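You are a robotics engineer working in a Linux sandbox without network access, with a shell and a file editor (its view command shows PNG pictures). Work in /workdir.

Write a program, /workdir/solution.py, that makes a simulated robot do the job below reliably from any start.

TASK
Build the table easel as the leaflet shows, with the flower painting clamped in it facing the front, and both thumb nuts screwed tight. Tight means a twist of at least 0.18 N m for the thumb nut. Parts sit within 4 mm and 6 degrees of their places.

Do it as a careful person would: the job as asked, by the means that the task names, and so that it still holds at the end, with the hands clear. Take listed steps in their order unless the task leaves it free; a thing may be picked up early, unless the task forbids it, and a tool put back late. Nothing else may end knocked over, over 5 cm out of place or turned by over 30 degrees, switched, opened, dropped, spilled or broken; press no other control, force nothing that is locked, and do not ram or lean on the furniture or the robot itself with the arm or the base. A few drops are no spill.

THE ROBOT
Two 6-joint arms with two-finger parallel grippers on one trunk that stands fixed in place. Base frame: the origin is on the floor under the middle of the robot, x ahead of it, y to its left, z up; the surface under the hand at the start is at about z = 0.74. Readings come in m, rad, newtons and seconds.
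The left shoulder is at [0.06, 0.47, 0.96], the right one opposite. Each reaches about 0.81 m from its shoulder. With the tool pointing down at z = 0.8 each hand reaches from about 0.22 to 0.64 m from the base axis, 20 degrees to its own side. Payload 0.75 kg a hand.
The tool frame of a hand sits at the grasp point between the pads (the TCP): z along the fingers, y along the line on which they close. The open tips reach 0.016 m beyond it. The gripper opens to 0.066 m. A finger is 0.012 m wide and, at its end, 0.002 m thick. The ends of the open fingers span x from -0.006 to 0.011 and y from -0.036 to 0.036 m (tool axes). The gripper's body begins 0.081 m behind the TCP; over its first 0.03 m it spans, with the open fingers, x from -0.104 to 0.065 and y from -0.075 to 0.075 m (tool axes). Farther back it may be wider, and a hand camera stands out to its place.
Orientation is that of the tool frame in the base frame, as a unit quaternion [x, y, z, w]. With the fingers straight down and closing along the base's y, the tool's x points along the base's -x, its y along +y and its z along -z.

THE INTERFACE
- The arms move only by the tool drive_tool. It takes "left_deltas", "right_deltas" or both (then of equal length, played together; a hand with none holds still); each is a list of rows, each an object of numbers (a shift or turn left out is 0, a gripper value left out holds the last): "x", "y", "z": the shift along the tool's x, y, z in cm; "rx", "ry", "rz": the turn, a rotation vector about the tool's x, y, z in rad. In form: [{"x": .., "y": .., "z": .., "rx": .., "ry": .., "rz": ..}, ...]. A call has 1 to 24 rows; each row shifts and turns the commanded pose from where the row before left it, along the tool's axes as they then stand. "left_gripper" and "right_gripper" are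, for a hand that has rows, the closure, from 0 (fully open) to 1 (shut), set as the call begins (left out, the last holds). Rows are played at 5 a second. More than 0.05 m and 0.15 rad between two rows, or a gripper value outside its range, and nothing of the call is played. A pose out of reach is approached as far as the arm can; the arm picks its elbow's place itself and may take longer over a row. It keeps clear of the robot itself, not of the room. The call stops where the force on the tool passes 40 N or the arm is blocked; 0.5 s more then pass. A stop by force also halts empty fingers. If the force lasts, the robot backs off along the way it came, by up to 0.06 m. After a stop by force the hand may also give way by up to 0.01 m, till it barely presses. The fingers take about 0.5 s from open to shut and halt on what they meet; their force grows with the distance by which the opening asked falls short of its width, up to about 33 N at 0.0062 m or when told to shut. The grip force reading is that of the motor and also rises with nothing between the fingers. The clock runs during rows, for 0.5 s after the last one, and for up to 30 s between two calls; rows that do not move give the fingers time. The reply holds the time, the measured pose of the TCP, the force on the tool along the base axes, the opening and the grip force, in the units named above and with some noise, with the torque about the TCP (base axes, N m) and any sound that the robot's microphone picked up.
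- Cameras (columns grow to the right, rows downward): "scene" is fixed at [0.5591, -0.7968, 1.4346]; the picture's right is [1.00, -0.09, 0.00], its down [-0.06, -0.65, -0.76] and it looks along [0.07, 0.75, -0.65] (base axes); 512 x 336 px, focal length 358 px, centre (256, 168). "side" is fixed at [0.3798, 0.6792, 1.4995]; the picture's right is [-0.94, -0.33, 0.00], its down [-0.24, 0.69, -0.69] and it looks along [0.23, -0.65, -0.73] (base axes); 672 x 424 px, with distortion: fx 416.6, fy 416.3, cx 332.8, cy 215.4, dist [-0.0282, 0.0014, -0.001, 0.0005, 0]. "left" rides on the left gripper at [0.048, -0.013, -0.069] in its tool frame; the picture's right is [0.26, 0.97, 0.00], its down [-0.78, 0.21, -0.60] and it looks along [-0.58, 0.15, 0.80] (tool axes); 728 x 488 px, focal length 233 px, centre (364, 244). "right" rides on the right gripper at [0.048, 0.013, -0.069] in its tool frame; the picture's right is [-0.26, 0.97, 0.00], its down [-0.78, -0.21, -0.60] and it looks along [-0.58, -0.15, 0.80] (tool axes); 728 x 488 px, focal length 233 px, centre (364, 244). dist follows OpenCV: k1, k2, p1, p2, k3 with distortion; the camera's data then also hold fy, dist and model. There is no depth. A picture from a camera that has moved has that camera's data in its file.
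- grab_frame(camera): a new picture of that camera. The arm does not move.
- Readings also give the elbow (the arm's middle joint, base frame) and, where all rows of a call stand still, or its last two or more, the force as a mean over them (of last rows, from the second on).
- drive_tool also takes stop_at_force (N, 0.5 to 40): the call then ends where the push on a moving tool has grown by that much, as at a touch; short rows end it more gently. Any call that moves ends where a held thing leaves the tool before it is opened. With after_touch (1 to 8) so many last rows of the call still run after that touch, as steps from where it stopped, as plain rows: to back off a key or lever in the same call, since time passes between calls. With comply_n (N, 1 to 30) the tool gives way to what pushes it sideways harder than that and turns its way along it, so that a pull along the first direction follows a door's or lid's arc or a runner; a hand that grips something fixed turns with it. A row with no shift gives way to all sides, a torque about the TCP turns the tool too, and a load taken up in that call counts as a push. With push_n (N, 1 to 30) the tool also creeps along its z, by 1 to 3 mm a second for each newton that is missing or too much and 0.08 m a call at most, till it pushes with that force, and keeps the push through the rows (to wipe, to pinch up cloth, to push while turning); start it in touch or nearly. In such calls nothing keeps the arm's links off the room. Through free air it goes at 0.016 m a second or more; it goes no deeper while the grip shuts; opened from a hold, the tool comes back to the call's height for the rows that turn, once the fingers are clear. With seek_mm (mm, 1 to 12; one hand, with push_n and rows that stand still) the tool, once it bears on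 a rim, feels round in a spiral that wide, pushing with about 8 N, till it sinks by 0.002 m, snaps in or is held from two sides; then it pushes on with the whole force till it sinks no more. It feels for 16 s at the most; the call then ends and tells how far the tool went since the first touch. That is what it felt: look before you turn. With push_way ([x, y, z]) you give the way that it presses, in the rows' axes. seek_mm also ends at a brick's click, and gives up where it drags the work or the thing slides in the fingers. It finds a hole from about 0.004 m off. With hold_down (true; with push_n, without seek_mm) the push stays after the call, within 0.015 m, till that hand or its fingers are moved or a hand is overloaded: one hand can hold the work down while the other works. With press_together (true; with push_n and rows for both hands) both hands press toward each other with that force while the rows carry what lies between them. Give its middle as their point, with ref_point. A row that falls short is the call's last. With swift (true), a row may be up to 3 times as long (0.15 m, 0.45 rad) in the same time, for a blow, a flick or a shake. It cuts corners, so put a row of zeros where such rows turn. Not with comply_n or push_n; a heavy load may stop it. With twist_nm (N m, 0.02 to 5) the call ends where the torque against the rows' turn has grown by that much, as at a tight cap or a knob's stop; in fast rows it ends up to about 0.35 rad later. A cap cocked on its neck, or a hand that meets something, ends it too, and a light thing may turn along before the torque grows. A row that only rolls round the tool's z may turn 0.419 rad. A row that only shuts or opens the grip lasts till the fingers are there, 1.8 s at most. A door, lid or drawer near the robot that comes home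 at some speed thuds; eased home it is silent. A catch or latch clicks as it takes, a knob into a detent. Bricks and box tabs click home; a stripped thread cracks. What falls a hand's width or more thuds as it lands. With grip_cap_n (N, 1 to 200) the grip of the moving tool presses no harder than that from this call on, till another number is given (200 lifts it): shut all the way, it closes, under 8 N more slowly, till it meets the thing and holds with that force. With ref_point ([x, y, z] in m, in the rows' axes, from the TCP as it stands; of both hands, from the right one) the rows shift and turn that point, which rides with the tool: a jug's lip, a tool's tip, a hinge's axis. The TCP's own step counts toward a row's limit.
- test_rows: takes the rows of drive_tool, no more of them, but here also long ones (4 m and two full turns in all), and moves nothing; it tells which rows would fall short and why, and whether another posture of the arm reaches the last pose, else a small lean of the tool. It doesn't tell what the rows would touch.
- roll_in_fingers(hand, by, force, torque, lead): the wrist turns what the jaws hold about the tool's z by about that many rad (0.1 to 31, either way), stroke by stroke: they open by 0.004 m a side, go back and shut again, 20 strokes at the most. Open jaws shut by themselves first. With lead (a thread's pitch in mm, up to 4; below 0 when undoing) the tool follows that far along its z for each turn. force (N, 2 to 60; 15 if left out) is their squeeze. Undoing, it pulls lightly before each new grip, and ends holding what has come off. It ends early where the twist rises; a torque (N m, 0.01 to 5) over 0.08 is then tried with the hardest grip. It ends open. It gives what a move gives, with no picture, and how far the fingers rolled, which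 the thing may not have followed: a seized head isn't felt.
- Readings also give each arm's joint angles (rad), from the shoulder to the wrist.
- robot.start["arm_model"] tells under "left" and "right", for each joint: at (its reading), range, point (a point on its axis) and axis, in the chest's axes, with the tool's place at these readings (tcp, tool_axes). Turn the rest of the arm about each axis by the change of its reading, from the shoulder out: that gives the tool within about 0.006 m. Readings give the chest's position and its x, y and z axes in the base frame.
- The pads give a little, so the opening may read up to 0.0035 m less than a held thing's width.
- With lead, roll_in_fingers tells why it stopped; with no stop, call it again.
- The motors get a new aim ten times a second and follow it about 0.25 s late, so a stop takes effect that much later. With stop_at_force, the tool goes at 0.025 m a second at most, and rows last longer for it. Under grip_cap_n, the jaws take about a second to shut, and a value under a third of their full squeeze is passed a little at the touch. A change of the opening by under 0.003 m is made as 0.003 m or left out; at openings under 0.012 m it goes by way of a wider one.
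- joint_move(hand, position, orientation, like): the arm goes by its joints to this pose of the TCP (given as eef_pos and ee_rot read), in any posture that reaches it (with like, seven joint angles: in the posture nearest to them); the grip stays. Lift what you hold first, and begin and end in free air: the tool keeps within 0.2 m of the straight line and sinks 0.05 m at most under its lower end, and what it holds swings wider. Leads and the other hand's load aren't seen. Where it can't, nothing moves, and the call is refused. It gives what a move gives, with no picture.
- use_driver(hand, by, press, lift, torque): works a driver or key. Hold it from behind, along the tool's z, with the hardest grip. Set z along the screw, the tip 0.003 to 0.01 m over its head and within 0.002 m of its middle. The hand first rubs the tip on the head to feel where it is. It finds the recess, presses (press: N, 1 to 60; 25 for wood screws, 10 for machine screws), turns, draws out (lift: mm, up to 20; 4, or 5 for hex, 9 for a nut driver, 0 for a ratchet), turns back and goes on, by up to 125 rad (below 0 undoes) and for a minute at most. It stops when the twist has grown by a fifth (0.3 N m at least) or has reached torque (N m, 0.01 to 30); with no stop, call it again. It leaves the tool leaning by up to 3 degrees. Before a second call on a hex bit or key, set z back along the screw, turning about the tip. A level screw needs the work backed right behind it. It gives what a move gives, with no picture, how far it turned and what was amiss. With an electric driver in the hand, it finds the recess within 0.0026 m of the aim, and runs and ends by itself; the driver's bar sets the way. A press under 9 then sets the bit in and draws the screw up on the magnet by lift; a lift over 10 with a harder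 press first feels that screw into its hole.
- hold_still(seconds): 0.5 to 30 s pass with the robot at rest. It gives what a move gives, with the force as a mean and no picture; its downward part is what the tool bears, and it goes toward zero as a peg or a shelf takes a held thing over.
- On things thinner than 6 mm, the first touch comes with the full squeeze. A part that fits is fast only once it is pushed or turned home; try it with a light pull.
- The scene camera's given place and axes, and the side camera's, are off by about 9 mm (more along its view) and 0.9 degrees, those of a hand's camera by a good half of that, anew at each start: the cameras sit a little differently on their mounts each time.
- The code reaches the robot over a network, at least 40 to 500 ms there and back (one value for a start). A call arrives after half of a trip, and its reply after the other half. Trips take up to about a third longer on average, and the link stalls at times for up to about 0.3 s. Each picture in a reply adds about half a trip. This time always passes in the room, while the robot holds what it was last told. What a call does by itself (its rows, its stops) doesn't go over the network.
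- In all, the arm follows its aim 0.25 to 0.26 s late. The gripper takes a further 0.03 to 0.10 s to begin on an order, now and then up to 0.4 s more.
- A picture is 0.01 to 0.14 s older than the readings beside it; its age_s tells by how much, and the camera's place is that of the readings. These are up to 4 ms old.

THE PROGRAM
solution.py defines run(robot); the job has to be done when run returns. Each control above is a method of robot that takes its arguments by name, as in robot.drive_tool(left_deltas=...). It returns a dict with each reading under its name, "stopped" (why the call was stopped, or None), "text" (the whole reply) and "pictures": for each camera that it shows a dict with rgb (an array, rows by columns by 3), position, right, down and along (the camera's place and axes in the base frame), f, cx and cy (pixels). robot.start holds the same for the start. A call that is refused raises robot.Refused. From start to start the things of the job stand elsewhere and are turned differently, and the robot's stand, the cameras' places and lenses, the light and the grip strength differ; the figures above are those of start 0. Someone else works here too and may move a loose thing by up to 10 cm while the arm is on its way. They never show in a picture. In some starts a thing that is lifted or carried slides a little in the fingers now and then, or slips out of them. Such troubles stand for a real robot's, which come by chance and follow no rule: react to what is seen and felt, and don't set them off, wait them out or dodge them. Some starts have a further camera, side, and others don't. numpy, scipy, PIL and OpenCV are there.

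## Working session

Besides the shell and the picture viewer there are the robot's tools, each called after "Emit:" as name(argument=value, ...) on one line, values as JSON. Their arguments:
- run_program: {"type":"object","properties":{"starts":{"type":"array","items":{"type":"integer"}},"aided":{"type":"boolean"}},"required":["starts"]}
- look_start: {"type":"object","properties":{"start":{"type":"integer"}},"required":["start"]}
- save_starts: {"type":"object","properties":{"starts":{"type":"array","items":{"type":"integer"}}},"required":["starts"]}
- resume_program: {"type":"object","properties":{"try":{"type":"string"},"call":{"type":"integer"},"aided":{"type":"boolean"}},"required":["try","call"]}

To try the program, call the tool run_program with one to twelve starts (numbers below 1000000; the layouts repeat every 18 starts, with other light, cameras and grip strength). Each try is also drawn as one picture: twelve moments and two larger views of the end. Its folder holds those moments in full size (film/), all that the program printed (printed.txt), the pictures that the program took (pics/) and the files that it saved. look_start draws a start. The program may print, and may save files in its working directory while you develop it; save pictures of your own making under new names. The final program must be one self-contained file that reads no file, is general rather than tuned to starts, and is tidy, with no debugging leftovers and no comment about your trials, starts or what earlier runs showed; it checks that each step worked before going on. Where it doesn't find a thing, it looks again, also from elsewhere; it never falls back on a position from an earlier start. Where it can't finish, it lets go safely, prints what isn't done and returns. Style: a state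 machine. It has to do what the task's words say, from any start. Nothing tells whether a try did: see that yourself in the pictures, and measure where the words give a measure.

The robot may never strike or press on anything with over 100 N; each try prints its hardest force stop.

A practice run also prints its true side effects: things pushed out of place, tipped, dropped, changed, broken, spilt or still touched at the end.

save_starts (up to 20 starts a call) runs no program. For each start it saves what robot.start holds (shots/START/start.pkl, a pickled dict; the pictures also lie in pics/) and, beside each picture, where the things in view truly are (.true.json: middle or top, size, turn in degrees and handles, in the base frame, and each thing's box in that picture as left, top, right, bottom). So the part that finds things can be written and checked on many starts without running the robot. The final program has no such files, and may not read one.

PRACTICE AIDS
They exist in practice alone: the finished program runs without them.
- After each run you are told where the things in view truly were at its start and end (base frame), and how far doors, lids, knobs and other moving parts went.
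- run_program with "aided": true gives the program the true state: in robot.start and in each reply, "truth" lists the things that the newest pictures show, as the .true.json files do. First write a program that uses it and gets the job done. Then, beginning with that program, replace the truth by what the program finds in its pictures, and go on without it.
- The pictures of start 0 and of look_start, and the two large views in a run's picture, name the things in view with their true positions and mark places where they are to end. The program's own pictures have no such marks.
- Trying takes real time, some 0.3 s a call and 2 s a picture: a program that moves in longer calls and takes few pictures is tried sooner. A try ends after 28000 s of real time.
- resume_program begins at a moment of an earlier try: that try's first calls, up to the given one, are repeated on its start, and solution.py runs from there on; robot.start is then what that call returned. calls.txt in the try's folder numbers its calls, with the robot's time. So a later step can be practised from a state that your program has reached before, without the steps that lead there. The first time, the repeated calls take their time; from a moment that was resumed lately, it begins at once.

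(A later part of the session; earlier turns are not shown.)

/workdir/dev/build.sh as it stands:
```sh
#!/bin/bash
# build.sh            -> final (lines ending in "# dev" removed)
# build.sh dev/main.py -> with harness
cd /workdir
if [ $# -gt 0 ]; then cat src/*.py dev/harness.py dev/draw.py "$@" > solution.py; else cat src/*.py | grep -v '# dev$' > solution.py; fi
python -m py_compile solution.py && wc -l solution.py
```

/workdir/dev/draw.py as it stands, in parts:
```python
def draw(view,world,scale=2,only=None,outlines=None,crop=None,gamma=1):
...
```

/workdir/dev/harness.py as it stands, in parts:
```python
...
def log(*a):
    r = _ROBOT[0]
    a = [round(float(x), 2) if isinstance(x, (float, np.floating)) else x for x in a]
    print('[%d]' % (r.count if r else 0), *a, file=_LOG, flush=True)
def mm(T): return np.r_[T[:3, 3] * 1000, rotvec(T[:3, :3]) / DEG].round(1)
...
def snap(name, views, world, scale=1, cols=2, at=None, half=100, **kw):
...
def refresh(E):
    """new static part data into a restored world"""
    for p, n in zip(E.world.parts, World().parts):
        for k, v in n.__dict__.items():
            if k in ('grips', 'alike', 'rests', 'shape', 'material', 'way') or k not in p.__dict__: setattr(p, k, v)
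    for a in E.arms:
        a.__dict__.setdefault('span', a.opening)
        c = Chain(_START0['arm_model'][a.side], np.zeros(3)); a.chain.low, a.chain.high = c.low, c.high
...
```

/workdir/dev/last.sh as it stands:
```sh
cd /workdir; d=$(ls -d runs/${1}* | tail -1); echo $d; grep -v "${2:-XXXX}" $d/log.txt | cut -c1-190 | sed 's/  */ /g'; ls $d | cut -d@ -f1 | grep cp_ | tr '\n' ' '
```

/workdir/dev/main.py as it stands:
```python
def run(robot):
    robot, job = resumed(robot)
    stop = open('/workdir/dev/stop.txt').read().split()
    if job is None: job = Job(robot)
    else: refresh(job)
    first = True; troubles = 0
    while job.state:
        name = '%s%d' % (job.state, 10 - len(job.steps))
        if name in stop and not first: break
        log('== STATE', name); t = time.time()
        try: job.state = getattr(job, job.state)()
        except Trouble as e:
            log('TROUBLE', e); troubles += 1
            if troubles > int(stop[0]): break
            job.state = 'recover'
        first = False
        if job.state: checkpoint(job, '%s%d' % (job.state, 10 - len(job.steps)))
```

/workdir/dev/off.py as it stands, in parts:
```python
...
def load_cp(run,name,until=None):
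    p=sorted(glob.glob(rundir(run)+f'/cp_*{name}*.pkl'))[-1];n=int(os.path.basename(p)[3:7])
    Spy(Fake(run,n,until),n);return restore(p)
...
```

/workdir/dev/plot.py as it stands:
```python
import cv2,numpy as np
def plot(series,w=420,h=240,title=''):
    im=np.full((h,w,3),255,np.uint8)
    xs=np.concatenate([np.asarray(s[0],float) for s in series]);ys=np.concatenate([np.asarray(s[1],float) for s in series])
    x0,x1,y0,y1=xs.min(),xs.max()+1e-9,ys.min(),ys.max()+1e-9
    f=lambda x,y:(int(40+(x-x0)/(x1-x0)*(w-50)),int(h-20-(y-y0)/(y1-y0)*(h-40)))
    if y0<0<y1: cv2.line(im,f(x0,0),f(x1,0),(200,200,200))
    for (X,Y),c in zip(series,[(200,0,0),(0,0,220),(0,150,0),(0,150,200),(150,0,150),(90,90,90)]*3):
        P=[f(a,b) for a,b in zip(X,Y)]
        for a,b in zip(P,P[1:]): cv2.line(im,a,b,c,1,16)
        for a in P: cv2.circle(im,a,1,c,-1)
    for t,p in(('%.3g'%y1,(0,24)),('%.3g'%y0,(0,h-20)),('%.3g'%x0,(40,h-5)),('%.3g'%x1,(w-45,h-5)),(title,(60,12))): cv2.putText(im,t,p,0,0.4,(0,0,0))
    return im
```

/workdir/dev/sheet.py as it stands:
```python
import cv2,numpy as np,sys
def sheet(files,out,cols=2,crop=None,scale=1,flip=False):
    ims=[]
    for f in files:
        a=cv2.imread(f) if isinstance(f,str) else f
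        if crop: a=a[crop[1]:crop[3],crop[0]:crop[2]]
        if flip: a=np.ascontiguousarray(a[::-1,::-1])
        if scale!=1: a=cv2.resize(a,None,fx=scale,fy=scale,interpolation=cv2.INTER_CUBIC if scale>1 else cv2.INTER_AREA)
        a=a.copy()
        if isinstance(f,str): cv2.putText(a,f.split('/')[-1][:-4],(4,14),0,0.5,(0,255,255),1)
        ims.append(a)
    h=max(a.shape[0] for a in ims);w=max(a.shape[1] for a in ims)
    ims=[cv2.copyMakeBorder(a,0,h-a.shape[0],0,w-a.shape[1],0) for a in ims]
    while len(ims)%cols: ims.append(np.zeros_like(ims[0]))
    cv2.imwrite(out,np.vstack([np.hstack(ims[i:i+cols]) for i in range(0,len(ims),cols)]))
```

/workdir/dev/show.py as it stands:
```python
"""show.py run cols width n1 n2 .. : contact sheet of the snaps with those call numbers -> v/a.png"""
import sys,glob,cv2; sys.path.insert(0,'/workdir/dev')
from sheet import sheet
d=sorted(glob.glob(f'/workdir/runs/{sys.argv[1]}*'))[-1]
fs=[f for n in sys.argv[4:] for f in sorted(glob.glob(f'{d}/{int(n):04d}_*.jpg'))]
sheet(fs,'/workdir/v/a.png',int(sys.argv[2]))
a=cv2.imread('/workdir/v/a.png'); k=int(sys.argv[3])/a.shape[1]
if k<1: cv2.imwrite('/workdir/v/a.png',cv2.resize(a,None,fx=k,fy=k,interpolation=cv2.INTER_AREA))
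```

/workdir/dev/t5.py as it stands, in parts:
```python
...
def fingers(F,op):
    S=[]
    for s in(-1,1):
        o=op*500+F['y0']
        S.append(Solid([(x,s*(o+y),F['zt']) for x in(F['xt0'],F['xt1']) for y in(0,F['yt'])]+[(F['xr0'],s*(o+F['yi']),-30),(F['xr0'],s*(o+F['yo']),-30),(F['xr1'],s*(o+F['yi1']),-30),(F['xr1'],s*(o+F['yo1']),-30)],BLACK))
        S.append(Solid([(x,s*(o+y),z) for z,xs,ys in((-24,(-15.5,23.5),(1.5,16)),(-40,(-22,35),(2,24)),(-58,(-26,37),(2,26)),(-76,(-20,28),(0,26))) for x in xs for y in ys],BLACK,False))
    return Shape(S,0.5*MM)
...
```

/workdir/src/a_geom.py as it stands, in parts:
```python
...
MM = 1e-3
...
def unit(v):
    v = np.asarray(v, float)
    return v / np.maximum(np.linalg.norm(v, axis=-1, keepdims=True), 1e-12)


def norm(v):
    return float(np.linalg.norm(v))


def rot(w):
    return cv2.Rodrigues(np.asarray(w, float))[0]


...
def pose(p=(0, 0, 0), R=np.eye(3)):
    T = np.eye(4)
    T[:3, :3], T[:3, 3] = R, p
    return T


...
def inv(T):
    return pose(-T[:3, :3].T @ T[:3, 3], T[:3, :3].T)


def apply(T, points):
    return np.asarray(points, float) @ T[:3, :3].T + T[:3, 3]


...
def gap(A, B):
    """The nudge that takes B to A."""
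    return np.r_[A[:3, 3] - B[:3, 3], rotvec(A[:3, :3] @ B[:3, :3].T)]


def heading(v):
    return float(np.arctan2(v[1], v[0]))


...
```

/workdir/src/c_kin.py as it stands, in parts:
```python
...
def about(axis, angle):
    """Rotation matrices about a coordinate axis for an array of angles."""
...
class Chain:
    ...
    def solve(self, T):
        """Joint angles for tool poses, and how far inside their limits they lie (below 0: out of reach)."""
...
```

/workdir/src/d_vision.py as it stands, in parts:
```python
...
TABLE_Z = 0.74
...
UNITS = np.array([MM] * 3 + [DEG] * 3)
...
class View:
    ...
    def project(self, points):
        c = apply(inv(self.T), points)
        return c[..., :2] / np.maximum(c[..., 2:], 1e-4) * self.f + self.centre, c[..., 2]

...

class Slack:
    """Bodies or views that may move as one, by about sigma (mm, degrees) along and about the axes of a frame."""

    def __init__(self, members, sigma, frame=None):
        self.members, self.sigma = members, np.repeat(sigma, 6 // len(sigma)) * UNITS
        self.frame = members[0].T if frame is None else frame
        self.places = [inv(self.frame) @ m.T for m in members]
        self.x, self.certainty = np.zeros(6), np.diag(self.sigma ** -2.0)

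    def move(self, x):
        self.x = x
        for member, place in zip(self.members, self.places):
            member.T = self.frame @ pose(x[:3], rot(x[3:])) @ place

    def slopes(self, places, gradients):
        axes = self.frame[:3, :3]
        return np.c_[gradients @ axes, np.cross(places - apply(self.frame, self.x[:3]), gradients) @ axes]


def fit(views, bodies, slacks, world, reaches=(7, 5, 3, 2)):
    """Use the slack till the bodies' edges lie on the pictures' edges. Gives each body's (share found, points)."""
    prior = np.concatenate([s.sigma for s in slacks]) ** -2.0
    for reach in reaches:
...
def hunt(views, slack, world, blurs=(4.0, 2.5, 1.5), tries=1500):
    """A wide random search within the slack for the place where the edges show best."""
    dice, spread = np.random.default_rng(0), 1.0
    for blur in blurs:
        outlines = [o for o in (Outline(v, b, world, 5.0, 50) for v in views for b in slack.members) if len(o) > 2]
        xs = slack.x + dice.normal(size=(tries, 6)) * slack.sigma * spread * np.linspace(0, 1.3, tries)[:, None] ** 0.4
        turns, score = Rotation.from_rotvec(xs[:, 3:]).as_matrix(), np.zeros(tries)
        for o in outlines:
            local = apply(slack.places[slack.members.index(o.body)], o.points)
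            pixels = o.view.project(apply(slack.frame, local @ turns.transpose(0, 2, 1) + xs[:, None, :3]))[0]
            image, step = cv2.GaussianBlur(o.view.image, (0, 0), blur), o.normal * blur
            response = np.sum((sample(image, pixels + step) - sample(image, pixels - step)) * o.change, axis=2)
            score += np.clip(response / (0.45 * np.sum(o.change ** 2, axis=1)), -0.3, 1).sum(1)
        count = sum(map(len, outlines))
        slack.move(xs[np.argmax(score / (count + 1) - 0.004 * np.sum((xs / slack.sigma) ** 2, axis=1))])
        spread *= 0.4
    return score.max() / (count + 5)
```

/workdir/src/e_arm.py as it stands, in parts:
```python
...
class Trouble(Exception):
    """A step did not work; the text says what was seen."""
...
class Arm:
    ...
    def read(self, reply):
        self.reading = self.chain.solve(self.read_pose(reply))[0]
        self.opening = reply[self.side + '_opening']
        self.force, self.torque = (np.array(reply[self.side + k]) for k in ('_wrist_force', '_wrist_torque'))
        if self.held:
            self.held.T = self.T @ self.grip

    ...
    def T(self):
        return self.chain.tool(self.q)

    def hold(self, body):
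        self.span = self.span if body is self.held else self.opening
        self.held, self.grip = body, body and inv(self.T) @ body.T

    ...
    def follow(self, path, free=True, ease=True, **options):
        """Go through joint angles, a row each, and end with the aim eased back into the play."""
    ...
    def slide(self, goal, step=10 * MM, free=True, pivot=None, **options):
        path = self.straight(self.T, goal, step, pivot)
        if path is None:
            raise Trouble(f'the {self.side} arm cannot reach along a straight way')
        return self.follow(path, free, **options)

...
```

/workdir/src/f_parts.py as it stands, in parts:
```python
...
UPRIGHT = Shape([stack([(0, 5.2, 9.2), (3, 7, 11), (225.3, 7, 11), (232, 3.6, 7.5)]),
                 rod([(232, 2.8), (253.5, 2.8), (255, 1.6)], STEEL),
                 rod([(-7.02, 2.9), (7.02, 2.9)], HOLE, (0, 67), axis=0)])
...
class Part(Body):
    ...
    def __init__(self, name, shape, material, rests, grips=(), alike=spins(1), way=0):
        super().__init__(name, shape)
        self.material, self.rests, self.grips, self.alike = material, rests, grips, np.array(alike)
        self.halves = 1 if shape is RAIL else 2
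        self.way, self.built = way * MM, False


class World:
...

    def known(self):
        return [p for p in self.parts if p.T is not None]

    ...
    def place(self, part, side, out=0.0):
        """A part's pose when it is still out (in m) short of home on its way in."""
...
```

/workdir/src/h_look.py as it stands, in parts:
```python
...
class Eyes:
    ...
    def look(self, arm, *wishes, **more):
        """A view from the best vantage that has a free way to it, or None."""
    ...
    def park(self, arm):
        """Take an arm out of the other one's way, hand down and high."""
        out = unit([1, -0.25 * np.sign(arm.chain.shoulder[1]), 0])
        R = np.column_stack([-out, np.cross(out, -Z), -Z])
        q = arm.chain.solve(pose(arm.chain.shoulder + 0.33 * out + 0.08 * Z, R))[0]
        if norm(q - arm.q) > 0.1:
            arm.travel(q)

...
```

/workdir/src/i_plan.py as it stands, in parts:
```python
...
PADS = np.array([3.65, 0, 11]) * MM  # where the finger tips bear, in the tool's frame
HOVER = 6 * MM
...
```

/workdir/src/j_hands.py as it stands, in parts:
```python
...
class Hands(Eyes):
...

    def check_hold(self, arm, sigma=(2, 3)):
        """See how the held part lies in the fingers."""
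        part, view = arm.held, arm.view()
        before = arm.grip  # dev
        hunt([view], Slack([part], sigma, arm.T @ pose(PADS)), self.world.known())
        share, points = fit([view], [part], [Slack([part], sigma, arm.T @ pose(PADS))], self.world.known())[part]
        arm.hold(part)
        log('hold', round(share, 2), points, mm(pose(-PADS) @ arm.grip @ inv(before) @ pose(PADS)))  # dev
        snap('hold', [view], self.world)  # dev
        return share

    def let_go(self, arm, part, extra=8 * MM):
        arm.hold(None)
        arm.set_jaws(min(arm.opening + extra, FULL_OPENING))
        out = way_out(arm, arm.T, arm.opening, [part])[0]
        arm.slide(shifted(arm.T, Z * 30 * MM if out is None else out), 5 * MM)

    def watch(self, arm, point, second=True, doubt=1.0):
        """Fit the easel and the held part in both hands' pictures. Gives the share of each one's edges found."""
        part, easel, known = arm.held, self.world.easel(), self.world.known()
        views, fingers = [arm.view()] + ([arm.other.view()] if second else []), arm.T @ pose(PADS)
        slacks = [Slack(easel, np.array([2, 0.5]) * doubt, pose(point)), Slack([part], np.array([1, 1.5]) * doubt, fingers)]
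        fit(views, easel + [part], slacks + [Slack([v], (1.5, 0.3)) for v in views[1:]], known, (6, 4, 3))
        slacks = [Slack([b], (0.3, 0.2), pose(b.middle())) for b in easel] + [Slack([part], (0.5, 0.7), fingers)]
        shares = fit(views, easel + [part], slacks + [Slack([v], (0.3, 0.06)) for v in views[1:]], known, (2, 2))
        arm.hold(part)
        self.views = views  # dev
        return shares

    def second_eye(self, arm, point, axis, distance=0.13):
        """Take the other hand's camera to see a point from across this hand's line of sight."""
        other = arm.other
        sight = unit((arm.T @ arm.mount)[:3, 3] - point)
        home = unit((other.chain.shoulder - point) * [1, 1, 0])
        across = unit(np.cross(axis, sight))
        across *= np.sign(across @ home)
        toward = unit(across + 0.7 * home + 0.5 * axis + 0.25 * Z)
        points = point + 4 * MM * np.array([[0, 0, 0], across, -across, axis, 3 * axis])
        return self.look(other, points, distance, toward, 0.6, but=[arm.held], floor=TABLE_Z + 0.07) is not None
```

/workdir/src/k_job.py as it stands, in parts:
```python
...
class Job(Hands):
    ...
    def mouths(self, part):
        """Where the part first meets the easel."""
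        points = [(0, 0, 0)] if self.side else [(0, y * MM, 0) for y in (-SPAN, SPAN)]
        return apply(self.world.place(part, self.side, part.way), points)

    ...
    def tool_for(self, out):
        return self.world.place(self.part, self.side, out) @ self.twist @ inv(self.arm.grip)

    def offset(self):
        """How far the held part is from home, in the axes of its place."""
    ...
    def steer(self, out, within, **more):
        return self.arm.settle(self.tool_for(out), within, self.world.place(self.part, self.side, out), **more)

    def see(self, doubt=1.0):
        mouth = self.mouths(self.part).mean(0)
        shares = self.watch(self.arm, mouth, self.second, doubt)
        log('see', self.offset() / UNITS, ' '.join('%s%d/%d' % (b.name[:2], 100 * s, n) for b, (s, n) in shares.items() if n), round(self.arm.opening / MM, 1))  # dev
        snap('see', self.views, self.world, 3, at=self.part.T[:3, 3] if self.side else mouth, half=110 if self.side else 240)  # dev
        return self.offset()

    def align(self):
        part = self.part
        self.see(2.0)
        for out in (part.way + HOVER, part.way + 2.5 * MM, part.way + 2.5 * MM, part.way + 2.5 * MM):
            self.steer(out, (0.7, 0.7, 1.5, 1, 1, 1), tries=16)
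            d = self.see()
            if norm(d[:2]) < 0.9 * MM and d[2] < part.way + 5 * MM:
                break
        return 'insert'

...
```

```bash
cd /workdir && cat runs/026*/log.txt | cut -c1-330; python dev/show.py 026 1 1320 250
```

```text
[248] resumed /workdir/runs/025_start2/cp_0248_align2@5710_4554_1416_8214_4902_815_8217.pkl 5
[250] see [-0.7 -0.  34.4 -2.   3.4  1.3] ba71/396 up80/189 up85/152 st57/60 11.5
[274] run True 2 mean [[-0.2, -0.1, 0.2], [0.1, 0.3, 0.2], [-0.7, -0.8, -0.1]] rms lat [1.  1.4 1.4] sd [[0.8, 0.6, 0.7], [1.2, 0.6, 0.7], [0.5, 0.8, 0.5]]
[298] run True 4 mean [[-0.3, -0.9, -0.2], [0.7, 0.2, -0.0], [0.1, -0.4, -0.2]] rms lat [1.8 1.1 1.3] sd [[0.7, 1.4, 0.6], [0.7, 0.4, 0.4], [0.9, 0.8, 0.4]]
[322] run False 2 mean [[-0.3, -0.5, 0.4], [0.1, 0.3, 0.0], [0.3, 0.2, -0.3]] rms lat [1.2 0.7 0.6] sd [[0.6, 0.9, 0.6], [0.5, 0.4, 0.4], [0.3, 0.4, 0.5]]
[346] run False 4 mean [[-0.1, -1.1, -0.2], [0.6, -0.1, -0.1], [-0.1, 0.4, 0.0]] rms lat [1.3 1.2 0.9] sd [[0.4, 0.7, 0.8], [0.6, 0.8, 0.4], [0.4, 0.7, 0.2]]
[406] settle+step [[-1.0, 0.7, 1.2, 3.0], [-0.5, -0.9, 0.4, 9.0], [2.8, 0.2, -0.5, 10.0], [-1.8, 0.3, 0.3, 9.0], [-2.0, 0.1, 2.5, 16.0], [0.9, 1.0, -0.3, 2.0], [0.1, -0.6, -0.9, 2.0], [0.1, 0.2, 1.0, 1.0]]
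```

View /workdir/v/a.png

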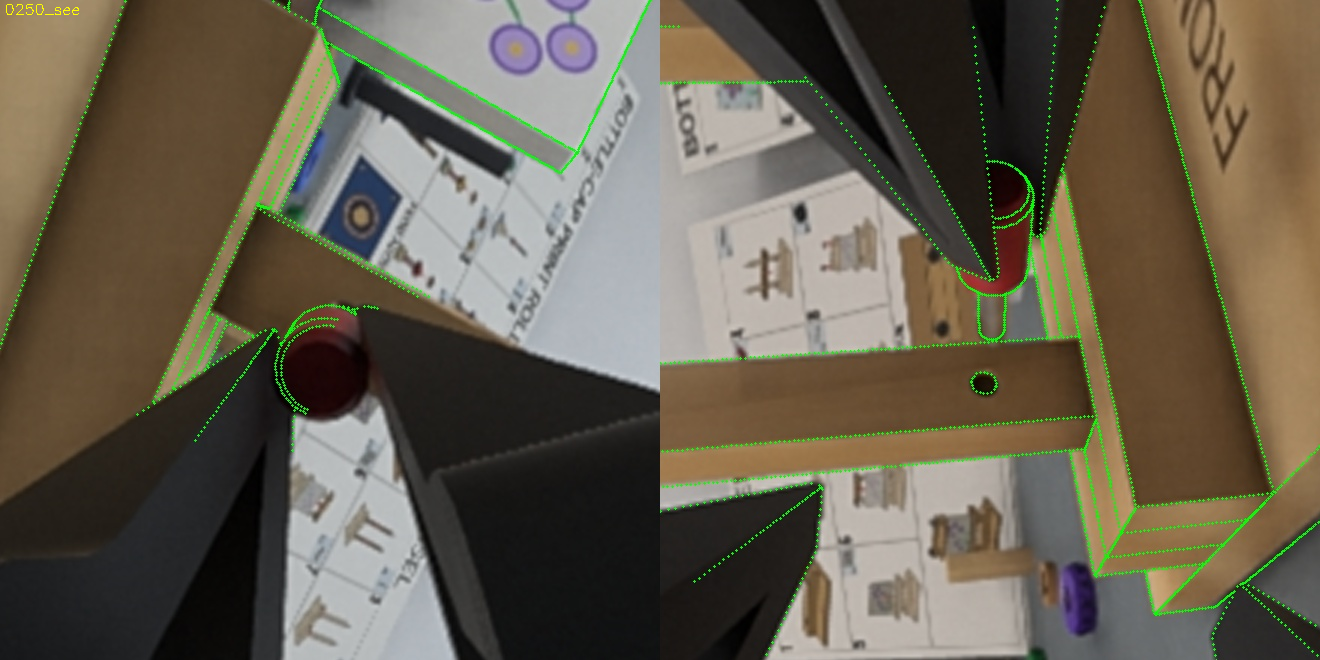

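```bash
cd /workdir
python - <<'E'
p='src/d_vision.py'; s=open(p).read()
a=s.index('class Slack:'); b=s.index('    def slopes(')
s=s[:a]+'''class Slack:
    """Bodies or views that may move as one, by about sigma (mm, degrees) along and about the axes of a frame.

    The anchor is where the first of them is expected; without one, that is where it stands.
    """

    def __init__(self, members, sigma, frame=None, anchor=None):
        self.members, self.sigma = members, np.repeat(sigma, 6 // len(sigma)) * UNITS
        frame = members[0].T if frame is None else frame
        self.frame = frame if anchor is None else anchor @ inv(members[0].T) @ frame
        self.x = gap(inv(self.frame) @ frame, np.eye(4))

    def now(self):
        return self.frame @ pose(self.x[:3], rot(self.x[3:]))

    def move(self, x):
        before, self.x = inv(self.now()), x
        step = self.now() @ before
        for member in self.members:
            member.T = tidy(step @ member.T)

'''+s[b:]
s=s.replace("local = apply(slack.places[slack.members.index(o.body)], o.points)","local = apply(inv(slack.now()) @ o.body.T, o.points)")
open(p,'w').write(s)
p='src/a_geom.py'; s=open(p).read()
s=s.replace('''def apply(''','''def tidy(T):
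    """T without the rounding errors that long chains of products gather."""
    return pose(T[:3, 3], Rotation.from_matrix(T[:3, :3]).as_matrix())


def apply(''')
open(p,'w').write(s)

p='src/j_hands.py'; s=open(p).read()
a=s.index('    def check_hold('); b=s.index('    def let_go(')
s=s[:a]+'''    def in_fingers(self, arm, doubt=1.0):
        """The slack of a held part: the fingers centre it between them, but it may slide and swing there."""
        pads, part = arm.T @ pose(PADS), arm.held
        spot = apply(inv(part.T), pads[:3, 3])
        if len(part.alike) > 2:
            across, middle = unit(part.T[:3, :3].T @ pads[:3, 1] * [1, 1, 0]), np.zeros(3)
        else:
            across, middle = self.grasp.T[:3, 1], apply(self.grasp.T, PADS)
        centred = pose(spot + across * ((middle - spot) @ across), part.T[:3, :3].T @ pads[:3, :3])
        centred[:3, :3] = rot(np.cross(centred[:3, 1], across)) @ centred[:3, :3]
        return Slack([part], (doubt, 0.3, doubt, 1.2, 2 * doubt, 1.0), pads, pads @ inv(centred))

    def check_hold(self, arm, doubt=2.0):
        """See how the held part lies in the fingers."""
        part, view = arm.held, arm.view()
        before = arm.grip  # dev
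        hunt([view], self.in_fingers(arm, doubt), self.world.known())
        share, points = fit([view], [part], [self.in_fingers(arm, doubt)], self.world.known())[part]
        arm.hold(part)
        log('hold', round(share, 2), points, mm(pose(-PADS) @ arm.grip @ inv(before) @ pose(PADS)))  # dev
        snap('hold', [view], self.world)  # dev
        return share

'''+s[b:]
a=s.index('    def watch('); b=s.index('    def second_eye(')
s=s[:a]+'''    def watch(self, arm, second=True, doubt=1.0):
        """Fit the easel and the held part in both hands' pictures. Gives the share of each one's edges found."""
        part, world = arm.held, self.world
        views = [arm.view()] + ([arm.other.view()] if second else [])
        slacks = world.easel_slacks(doubt) + [Slack([v], (2, 0.4)) for v in views[1:]]
        slacks += [self.in_fingers(arm, doubt)] if part else []
        shares = fit(views, world.easel() + [part] * bool(part), slacks, world.known(), (7, 5, 3, 2, 2))
        arm.hold(part)
        self.views = views  # dev
        return shares

'''+s[b:]
s=s.replace("""        return self.look(other, points, distance, toward, 0.6, but=[arm.held], floor=TABLE_Z + 0.07) is not None""",
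"""        return any(self.look(other, points, distance, toward, spread, but=[arm.held], floor=TABLE_Z + 0.07)
                   for distance, spread in ((0.13, 0.6), (0.18, 0.7), (0.26, 0.8)))""").replace("def second_eye(self, arm, point, axis, distance=0.13):","def second_eye(self, arm, point, axis):")
open(p,'w').write(s)

p='src/f_parts.py'; s=open(p).read()
s=s.replace('''    def known(self):''','''    def easel_slacks(self, doubt):
        """The easel may shift on the table, and each built part has a little play in its place."""
        base, easel = self.base, self.easel()
        flat = pose([*base.T[:2, 3], TABLE_Z], about(2, heading(base.T[:3, 0])))
        slacks = [Slack(easel, (2 * doubt, 2 * doubt, 1.5, 0.3, 0.3, doubt), anchor=flat)]
        for part in easel[1:]:
            slacks.append(Slack([part], part.play, part.T @ inv(part.twist), self.place(part, part.side) @ part.twist))
        return slacks

    def known(self):''')
s=s.replace("self.way, self.built = way * MM, False","self.way, self.built, self.side, self.twist = way * MM, False, 0, np.eye(4)\n        self.play = (0.2, 0.2, 0.2, 0.3, 0.3, 0.5) if shape is UPRIGHT else (0.7, 0.7, 0.7, 1, 1, 0.7)")
open(p,'w').write(s)

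p='src/k_job.py'; s=open(p).read()
s=s.replace("self.watch(self.arm, mouth, self.second, doubt)","self.watch(self.arm, self.second, doubt)")
a=s.index('    def align(')
s=s[:a]+'''    def advance(self, out, free):
        """One short step along the way in; the joints stay loaded, which keeps the next step true."""
        self.arm.follow([self.arm.chain.solve(self.tool_for(out))[0]], free, ease=False)
        log('  in', round(out / MM, 1), self.offset() / UNITS, self.arm.force)  # dev
        return self.offset()

    def align(self):
        self.see(2.0)
        for _ in range(3):
            self.steer(self.part.way + HOVER, (1.5, 1.5, 2, 1, 1, 1.5))
            if norm((self.offset() - self.see())[:3]) < 0.7 * MM:
                break
        return 'enter'

    def enter(self):
        part, d = self.part, self.offset()
        aim = 0.9 * MM if part in self.world.pins else 1.3 * MM
        for run in range(8):
            while d[2] > part.way + 2.5 * MM:
                d = self.advance(d[2] - 2 * MM, True)
            for push in (2, 2, 2, 3, 3) if part in self.world.pins else (2, 2, 3, 4, 6, 8, 10):
                if d[2] > part.way - 1.5 * MM and norm(d[:2]) > aim * (1 if d[2] > part.way else 1.5):
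                    break
                d = self.advance(d[2] - push * MM, False)
                if d[2] < part.way - 5 * MM:
                    d = self.see()
                    if d[2] < part.way - 4 * MM:
                        return 'insert'
                    break
            self.arm.slide(self.tool_for(part.way + HOVER + 2 * MM), free=False)
            d = self.see()
        raise Trouble(f'the {part.name} does not enter')

    def insert(self):
        part, d = self.part, self.offset()
        most = 4 if part in self.world.pins else 12
        push, stalls, seen = 3, 0, d[2]
        while d[2] > 0.3 * MM and stalls < 3:
            before, d = d[2], self.advance(max(d[2] - push * MM, -push * MM / 2), False)
            stalls = stalls + 1 if before - d[2] < 0.4 * MM and push >= most else 0
            push = min(push + 2, most) if before - d[2] < push * MM / 2 else push
            if seen - d[2] > (5 * MM if part in self.world.pins else 40 * MM):
                d = self.see()
                seen = d[2]
        self.arm.follow([self.arm.q], False)
        self.see()
        return 'release'

    def release(self):
        arm, part = self.arm, self.part
        self.let_go(arm, part)
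        part.built, part.side, part.twist = True, self.side, self.twist
        part.T = self.world.place(part, self.side) @ self.twist
        self.steps.pop(0)
        self.see()
        for each in (arm.other, arm):
            self.park(each)
        return 'choose'
'''
open(p,'w').write(s)
p='dev/harness.py'; s=open(p).read()
s=s.replace("'material', 'way')","'material', 'way', 'play')")
open(p,'w').write(s)
E
echo "2 choose4" > dev/stop.txt; dev/build.sh dev/main.py
```

```text
1737 solution.py
```

Emit:
run_program(starts=[4,2])

```text
start 4: the program crashed; ended at 638 s after 367 calls; force stops 0; side effects: none; picture: runs/027_start4/film.png
truly, at the start (base frame, m): easel upright middle [0.507, -0.223, 0.763], turned -177.0 degrees; stop pin middle [0.397, -0.106, 0.765], turned 139.0 degrees; easel upright middle [0.571, -0.22, 0.763], turned -177.0 degrees; stop pin middle [0.466, -0.168, 0.765], turned 30.0 degrees; easel ledge middle [0.412, 0.295, 0.761], turned -93.0 degrees; flower painting middle [0.608, 0.284, 0.808], turned -93.0 degrees; canvas clamp middle [0.493, 0.291, 0.757], turned -93.0 degrees; head rail middle [0.559, 0.287, 0.755], turned -93.0 degrees; thumb nut middle [0.419, -0.237, 0.756], turned -135.0 degrees; thumb nut middle [0.409, -0.378, 0.754], turned 119.0 degrees; upright board middle [0.499, -0.223, 0.754], turned -87.0 degrees; easel base middle [0.544, 0.045, 0.765], turned -90.0 degrees; rail board middle [0.503, 0.29, 0.754], turned -93.0 degrees
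truly, at the end (base frame, m): easel upright middle [0.491, 0.098, 0.875], turned -66.0 degrees; stop pin middle [0.397, -0.106, 0.765], turned 139.0 degrees; easel upright middle [0.54, -0.012, 0.875], turned -66.0 degrees; stop pin middle [0.4, 0.166, 0.747], turned 123.0 degrees; easel ledge middle [0.412, 0.295, 0.761], turned -93.0 degrees; flower painting middle [0.608, 0.284, 0.808], turned -93.0 degrees; canvas clamp middle [0.493, 0.291, 0.757], turned -93.0 degrees; head rail middle [0.559, 0.287, 0.755], turned -93.0 degrees; thumb nut middle [0.419, -0.237, 0.756], turned -135.0 degrees; thumb nut middle [0.409, -0.378, 0.754], turned 119.0 degrees; easel base middle [0.511, 0.041, 0.765], turned -66.0 degrees; rail board middle [0.503, 0.29, 0.754], turned -93.0 degrees; violet print cap middle [0.709, 0.185, 0.746], turned -90.0 degrees; cork ring middle [0.694, 0.275, 0.744], turned 90.0 degrees; white bottle cap middle [0.709, -0.019, 0.746], turned 77.0 degrees; violet bottle cap middle [0.681, -0.084, 0.746], turned -21.0 degrees
Traceback (most recent call last):
  File "solution.py", line 1731, in run
    try: job.state = getattr(job, job.state)()
                     ~~~~~~~~~~~~~~~~~~~~~~~^^
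  File "solution.py", line 1514, in recover
    snap('refound', views, self.world)  # dev
    ~~~~^^^^^^^^^^^^^^^^^^^^^^^^^^^^^^
  File "solution.py", line 1687, in snap
    h = min(i.shape[0] for i in ims)
ValueError: min() iterable argument is empty

start 2: the program ran to its end; ended at 783 s after 387 calls; force stops 0; side effects: none; picture: runs/027_start2/film.png
truly, at the start (base frame, m): easel upright middle [0.551, -0.224, 0.763], turned 176.0 degrees; stop pin middle [0.433, -0.296, 0.757], turned -103.0 degrees; easel upright middle [0.615, -0.228, 0.763], turned 176.0 degrees; stop pin middle [0.44, -0.35, 0.765], turned 61.0 degrees; easel ledge middle [0.487, 0.348, 0.761], turned -94.0 degrees; flower painting middle [0.682, 0.336, 0.808], turned -94.0 degrees; canvas clamp middle [0.568, 0.343, 0.757], turned -94.0 degrees; head rail middle [0.634, 0.339, 0.755], turned -94.0 degrees; thumb nut middle [0.463, -0.251, 0.756], turned -36.0 degrees; thumb nut middle [0.475, -0.312, 0.756], turned 86.0 degrees; rail board middle [0.578, 0.342, 0.754], turned -94.0 degrees; upright board middle [0.543, -0.223, 0.754], turned -94.0 degrees; easel base middle [0.594, 0.045, 0.765], turned -90.0 degrees
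truly, at the end (base frame, m): easel upright middle [0.549, 0.101, 0.875], turned -62.0 degrees; stop pin middle [0.6, -0.007, 0.815], turned 128.0 degrees; easel upright middle [0.606, -0.004, 0.875], turned -62.0 degrees; stop pin middle [0.539, 0.096, 0.815], turned 119.0 degrees; easel ledge middle [0.487, 0.348, 0.761], turned -94.0 degrees; flower painting middle [0.682, 0.336, 0.808], turned -94.0 degrees; canvas clamp middle [0.568, 0.343, 0.757], turned -94.0 degrees; head rail middle [0.634, 0.339, 0.755], turned -94.0 degrees; thumb nut middle [0.463, -0.251, 0.756], turned -36.0 degrees; thumb nut middle [0.475, -0.312, 0.756], turned 86.0 degrees; rail board middle [0.578, 0.342, 0.754], turned -94.0 degrees; upright board middle [0.543, -0.223, 0.754], turned -94.0 degrees
```

```bash
cd /workdir && dev/last.sh 027_start2 | awk -F'[][]' '$2>100' | grep -v 'reach\|at grasp\|STATE [ctar]' | awk -F'[][]' '$2>245 || !/ in /' | sed 's/\(in [^]]*\]\).*/\1/' | cut -c1-100| head -84; dev/last.sh 027_start4 | tail -12 | cut -c1-120
```

```text
[109] see [ 0.7 -0.1 60. -0.1 0.4 -0.5] ba78/275 up80/218 20.9
[112] see [-1.2 0.4 45.9 -0.1 -0.2 0.4] ba77/269 up79/234 20.9
[117] see [-0.6 -1.1 48.4 -0.1 -0.2 -0.2] ba78/273 up75/232 20.9
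[119] see [-0.5 -1. 48.6 -0.1 -0.2 -0.3] ba78/273 up76/232 20.9
[120] == STATE enter0
[126] see [ 0.1 0.5 47.7 -0.2 0. 0.2] ba77/274 up74/229 20.9
[131] see [ 0.1 -0.7 39. -0.1 0. 0.2] ba77/274 up83/213 20.9
[132] == STATE insert0
[146] see [-0. -0.6 1.5 -0.4 0.5 0.4] ba78/266 up82/214 20.9
[151] see [ 0. -0.1 0. 0.1 0.1 0.4] ba82/305 up83/255 29.0
[155] plan upright right 0.5 [ 0. 0. 130.] [-0. -0.8 -0.6 -1. 0.1 -0. 0.1 0.6 -0.8]
[163] shut 20.9 32.1
[165] hold 0.93 134 [-0.2 -0.2 0.4 0.6 -0.2 -0.3]
[166] carry 0.16 1 [ 46.1 45.6 57. -34.2 31.6 -136.3]
[174] see [ 0.5 -2.3 57.3 -0.1 -0.2 -1. ] ba88/269 up67/149 up77/233 20.9
[177] see [ 1.2 -1. 50. -0.3 0. -0.2] ba88/268 up75/134 up76/236 20.9
[180] see [-0.6 -0.5 49.2 -0.3 0.4 -0.3] ba89/266 up75/134 up75/239 20.9
[181] == STATE enter1
[186] see [-1. -0.9 48.8 -0.1 0.5 -0.1] ba91/265 up76/136 up74/240 20.9
[194] see [-3.1 -0.6 46.2 -0.1 1. 0.2] ba89/262 up76/139 up75/251 20.9
[203] see [ 0.7 -1.7 35.3 -0.6 0.2 0.3] ba87/263 up74/136 up81/237 20.9
[204] == STATE insert1
[219] see [ 1.1 -2. 0.1 -0.2 -0.3 0.1] ba89/265 up69/133 up80/226 20.9
[224] see [ 0.1 -0.1 0. 0.1 0.1 0.4] ba96/325 up81/190 up81/250 29.0
[229] plan stop pin right 1.7 [ 0. 0. 27.]
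[241] shut 11.5 31.9
[243] hold 0.44 33 [-0.4 0.5 3.5 0.1 -6.6 0.3]
[244] carry 0.26 30 [ 54.7 58. 77. -161.1 35.7 -132.2]
[255] see [-0.1 4.2 31.6 3.1 3.6 0.4] ba74/383 up76/143 up81/119 st44/83 11.5
[260] see [ 1.7 -0.2 23. 0.1 -1.1 -0.1] ba73/390 up78/152 up86/114 st31/70 11.5
[268] see [ 0.6 1. 23.5 -0.5 -0.2 -0. ] ba74/390 up73/146 up86/114 st40/74 11.5
[269] == STATE enter2
[270] in 21.5 [ 0.7 -1. 20.7 -0.2 -0. 0.1]
[271] in 18.7 [ 1. -1.3 18.6 -0.1 -0. 0.1]
[274] see [-3.2 0.3 26. 0.2 0.3 -0.1] ba75/383 up76/145 up86/120 st34/80 11.5
[275] in 24.0 [ 0.8 0.3 23.9 0.1 -0.2 -0.1]
[276] in 21.9 [-0.7 0. 22.2 0.1 0.2 -0.1]
[277] in 20.2 [-1.1 0.3 19.7 -0.1 0.2 0.1]
[280] see [-2.7 2. 25.2 1.2 1.4 -0.2] ba75/388 up75/144 up86/118 st35/82 11.5
[281] in 23.2 [-0.8 1.4 24.9 0.1 0.2 -0.2]
[282] in 22.9 [-0.9 -0.3 22.6 -0.1 0.1 0. ]
[283] in 20.6 [ 0.8 -0.9 20.2 -0.1 -0.1 0.1]
[286] see [-2.5 2. 25.3 1.2 -0. 0.1] ba75/389 up74/144 up86/122 st34/80 11.5
[287] in 23.3 [-1.2 -0.5 23. 0.1 0.3 -0. ]
[288] in 21.0 [ 0.9 1.2 20.6 -0.2 -0.2 -0. ]
[289] in 18.6 [ 0.2 0. 18.2 0. 0.1 0. ]
[290] in 16.2 [-0.5 0. 16.3 0. 0.2 -0.1]
[291] in 14.3 [-0.1 0.1 13.9 0.2 -0.2 0.1]
[292] in 11.9 [-0.1 -0.1 11.4 -0.1 0.1 -0.2]
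[294] see [ 0.2 0. 10.7 0.1 -0.6 -0.3] ba75/391 up70/139 up87/97 st27/58 11.5
[295] == STATE insert2
[296] in 7.7 [ 0.9 0.3 7.1 -0.2 -0.1 0.1]
[297] in 4.1 [ 0.7 0.1 3.9 0. 0. -0.1]
[299] see [ 0.9 -0.3 4.2 0.5 0.1 -0.5] ba80/376 up51/136 up85/82 st24/51 11.5
[300] in 1.2 [ 1.1 -0.3 0.4 -0.1 -0.1 -0. ]
[301] in -1.5 [ 0.9 -0.1 -2. -0.1 -0. -0.2]
[303] see [-0.3 1.2 -2.6 0.2 0.3 -0.2] ba85/357 up50/130 up84/76 st29/34 11.5
[306] see [-0.5 1.6 -2.8 -0.1 0.6 0. ] ba85/359 up66/130 up87/75 st29/31 11.5
[311] see [ 0.1 -0.8 2.5 1.2 -1. 0.1] ba73/400 up72/159 up88/164 st59/81 19.6
[318] plan stop pin right 1.5 [ 0. 0. 27.]
[326] shut 11.5 31.9
[328] hold 0.66 35 [ 0.2 -0.5 1.9 0.2 -2.7 -0.1]
[329] carry 0.6 4 [ 53.7 55.4 80.6 -121.5 46.5 101.2]
[338] see [ 1.1 1.9 35.6 0.6 -0.1 -0.4] ba80/357 up91/148 up70/178 st66/45 st37/40 11.5
[342] see [ 0.1 0. 23.9 0.4 0.9 -0.2] ba83/337 up90/147 up68/170 st70/44 st35/42 11.5
[343] == STATE enter3
[344] in 21.9 [-1.5 0.9 22. 0.1 0.1 0. ]
[345] in 20.0 [-0.3 0.3 19.7 -0.2 0. 0.1]
[346] in 17.7 [ 0.1 0.4 17.9 -0. -0. 0. ]
[347] in 15.9 [-0.6 0.9 16.7 0.1 -0. -0. ]
[348] in 14.7 [-0.2 1.1 15.8 0.1 -0. 0.1]
[349] in 12.8 [-0.6 1.5 14.6 0.1 -0.1 -0. ]
[350] in 11.6 [-0.5 1.9 13.2 0.2 -0.1 0.1]
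[353] see [-2.3 1. 31.4 -2. 0.6 0.1] ba75/374 up81/145 up71/167 st68/41 st47/39 11.5
[354] in 29.4 [-1.6 -1.4 31. -0.3 -0.1 -0.1]
[355] in 29.0 [ 0.3 0. 29.4 -0. -0.1 0.1]
[356] in 27.4 [ 0.5 -0.9 27.4 -0.1 -0.1 -0. ]
[357] in 25.4 [-0.2 0.1 24.9 0. -0.1 0.1]
[358] in 22.9 [-0. -0.7 23. 0. -0.1 0. ]
[359] in 21.0 [-0.1 0.3 20.3 0. -0.1 0. ]
[360] in 18.3 [ 1.1 0.3 17.5 -0. -0.2 -0. ]
[361] in 15.5 [ 0.5 0.3 15.6 0. -0.1 0.1]
[362] in 13.6 [ 0.6 -0.2 13.6 0.1 -0.2 0. ]
[363] in 10.6 [ 0.4 0.1 10.6 0.2 -0.1 -0.1]
[353] in 23.3 [ 0.7 -1. 22.6 -0.1 0.3 0.1] [-2.2 -4.4 1.6]
[354] in 20.6 [-1. -0.1 20.3 0.2 0.1 0.1] [-1.3 -3.4 1.8]
[357] see [-0.3 -0.8 25.8 0.2 -0.1 -0.2] ba77/400 up70/165 up92/110 st63/93 11.6
[358] in 23.8 [-0.2 -0.5 23.8 -0. -0.2 -0.1] [-1.6 -3.9 2.3]
[359] in 21.8 [-0.4 -0.3 21.1 0.1 0.2 0.1] [-2.5 -3.3 1.9]
[360] in 19.1 [-0.2 0.4 20.3 0.1 0.2 0.1] [-2.2 -4.1 1.9]
[361] in 18.3 [-0.5 0.3 19.4 -0.1 0.2 0.1] [-2.2 -4.1 2.4]
[362] in 17.4 [-0.8 0.9 18.6 0.1 -0. 0.1] [-2.4 -3.2 2.7]
[365] see [-1.7 2.3 26.3 -0.4 -0. -0. ] ba75/399 up68/148 up92/114 st60/91 11.6
[365] TROUBLE the stop pin does not enter
[366] == STATE recover2
cp_0062_draw_base0 cp_0089_choose0 cp_0089_take0 cp_0100_carry0 cp_0107_align0 cp_0118_enter0 cp_0164_insert0 cp_0181_re
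```

```bash
cd /workdir && python - <<'E'
import glob,cv2,numpy as np
fs=[glob.glob(f'/workdir/runs/027_start{s}/{n:04d}_see.jpg')[0] for s,n in ((2,286),(2,306),(2,311),(4,357))]
ims=[cv2.imread(f)[130:530] for f in fs]
ims=[np.hstack([a[:,130:530],a[:,790:1190]]) for a in ims]
cv2.imwrite('/workdir/v/a.png',np.vstack([np.hstack(ims[:2]),np.hstack(ims[2:])]))
E
dev/last.sh 027_start4 | awk -F'[][]' '$2>270 && $2<352' | sed 's/\(in [^]]*\]\).*/\1/' | awk -F'[] []+' '/see/ || $4<20.5' | cut -c1-90 | head -30
```

```text
[285] shut 11.6 33.2
[287] hold 0.26 36 [ 0.8 0.6 3.7 -0.2 -13.6 0.9]
[288] carry 0.15 11 [ 58.6 55.4 87.4 -160.1 47.1 -122.2]
[298] see [ 1.7 4. 34.8 7.4 3.5 0.7] ba76/377 up71/122 up92/110 st45/97 11.6
[303] see [-0.5 1.2 26.6 3. 1.1 0.5] ba75/400 up71/142 up92/110 st53/95 11.6
[306] see [-0. 0.8 24.6 2. -0. -0. ] ba77/397 up74/151 up92/110 st57/87 11.6
[312] see [ 0.1 0.2 23.7 1.6 0.4 0.3] ba79/399 up73/156 up93/107 st58/88 11.6
[315] in 20.0 [-1.4 -0.2 19.6 0.2 0. 0. ]
[318] see [-2. 0.3 25.7 -0.2 -0.1 0.1] ba76/400 up66/154 up94/114 st63/96 11.6
[321] in 19.4 [ 0.5 -1. 19.2 -0.1 -0.1 -0. ]
[324] see [ 0.1 -1.2 25.2 0.5 0.2 -0.3] ba78/400 up71/167 up95/109 st61/93 11.6
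[327] in 19.0 [-0.7 1.5 19. -0.1 -0.1 -0.1]
[330] see [-1.4 1.2 26.5 0.1 -0.1 -0.1] ba76/398 up69/158 up93/112 st62/95 11.6
[333] in 19.2 [-0.2 0.7 18.8 0.1 0.3 0. ]
[334] in 16.8 [-0.2 1.6 17.1 0. -0.2 0.1]
[337] see [ 0.2 -0.4 27. -0.1 0.3 -0.1] ba77/400 up71/164 up91/112 st62/97 11.6
[342] in 18.7 [-1. -1.7 19.1 -0.2 0. -0.1]
[345] see [-2.2 0.1 25.8 -0.5 -0.1 0.1] ba77/400 up68/158 up93/110 st62/95 11.6
[348] in 19.5 [-1.9 1.5 19.2 -0. -0. -0.1]
[351] see [-0.5 1.7 27. 0.5 -0.1 -0.1] ba76/400 up70/155 up93/112 st62/95 11.6
```

View /workdir/v/a.png

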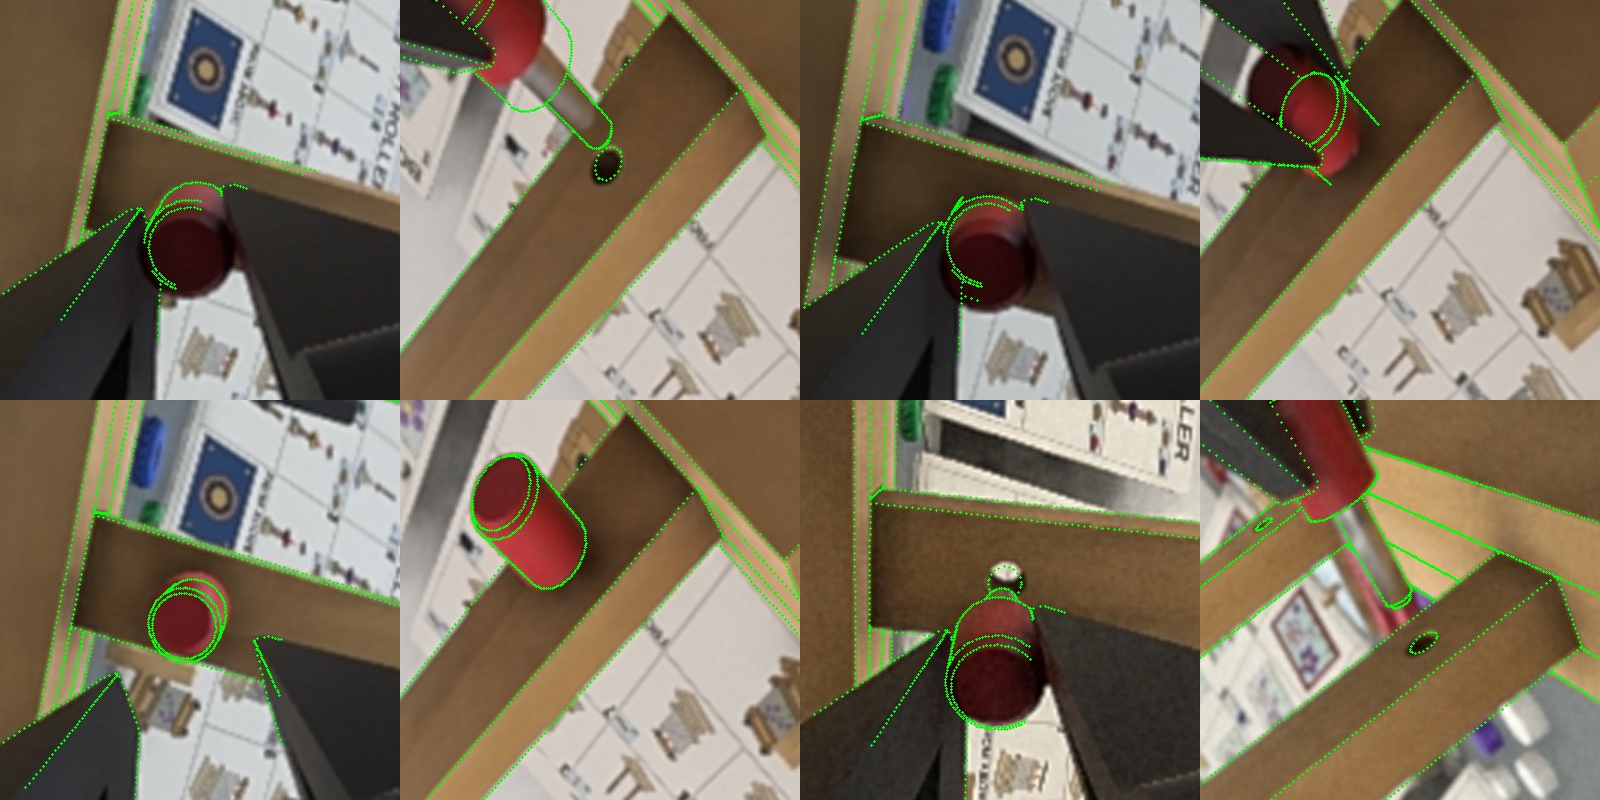

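```bash
cd /workdir && cat > /tmp/a.py <<'E'
exec(open('/workdir/dev/off.py').read())
def snap(*a,**k): pass
ims=[]
for run,cp,until in (('027_start4','align2',313),('027_start2','align3',343)):
    E=load_cp(run,cp,until)
    try: E.align()
    except Done as e: print(e)
    hole=E.mouths(E.part)[0]
    for v in E.views:
        c=v.project((hole+E.part.middle())/2)[0].round().astype(int)
        crop=(c[0]-40,c[1]-40,c[0]+40,c[1]+40)
        a=draw(v,[],5,only=[],crop=crop,gamma=0.6); b=draw(v,E.world.known(),5,crop=crop,gamma=0.6)
        ims+= [a,b]
sheet(ims,'/workdir/v/a.png',4)
E
python /tmp/a.py | cut -c1-100
```

```text
[298] see [ 1.7  4.  34.8  7.4  3.5  0.7] ba76/377 up71/122 up92/110 st45/97 11.6
[303] see [-0.5  1.2 26.6  3.   1.1  0.5] ba75/400 up71/142 up92/110 st53/95 11.6
[306] see [-0.   0.8 24.6  2.  -0.  -0. ] ba77/397 up74/151 up92/110 st57/87 11.6
[312] see [ 0.1  0.2 23.7  1.6  0.4  0.3] ba79/399 up73/156 up93/107 st58/88 11.6
[338] see [ 1.1  1.9 35.6  0.6 -0.1 -0.4] ba80/357 up91/148 up70/178 st66/45 st37/40 11.5
[342] see [ 0.1  0.  23.9  0.4  0.9 -0.2] ba83/337 up90/147 up68/170 st70/44 st35/42 11.5
```

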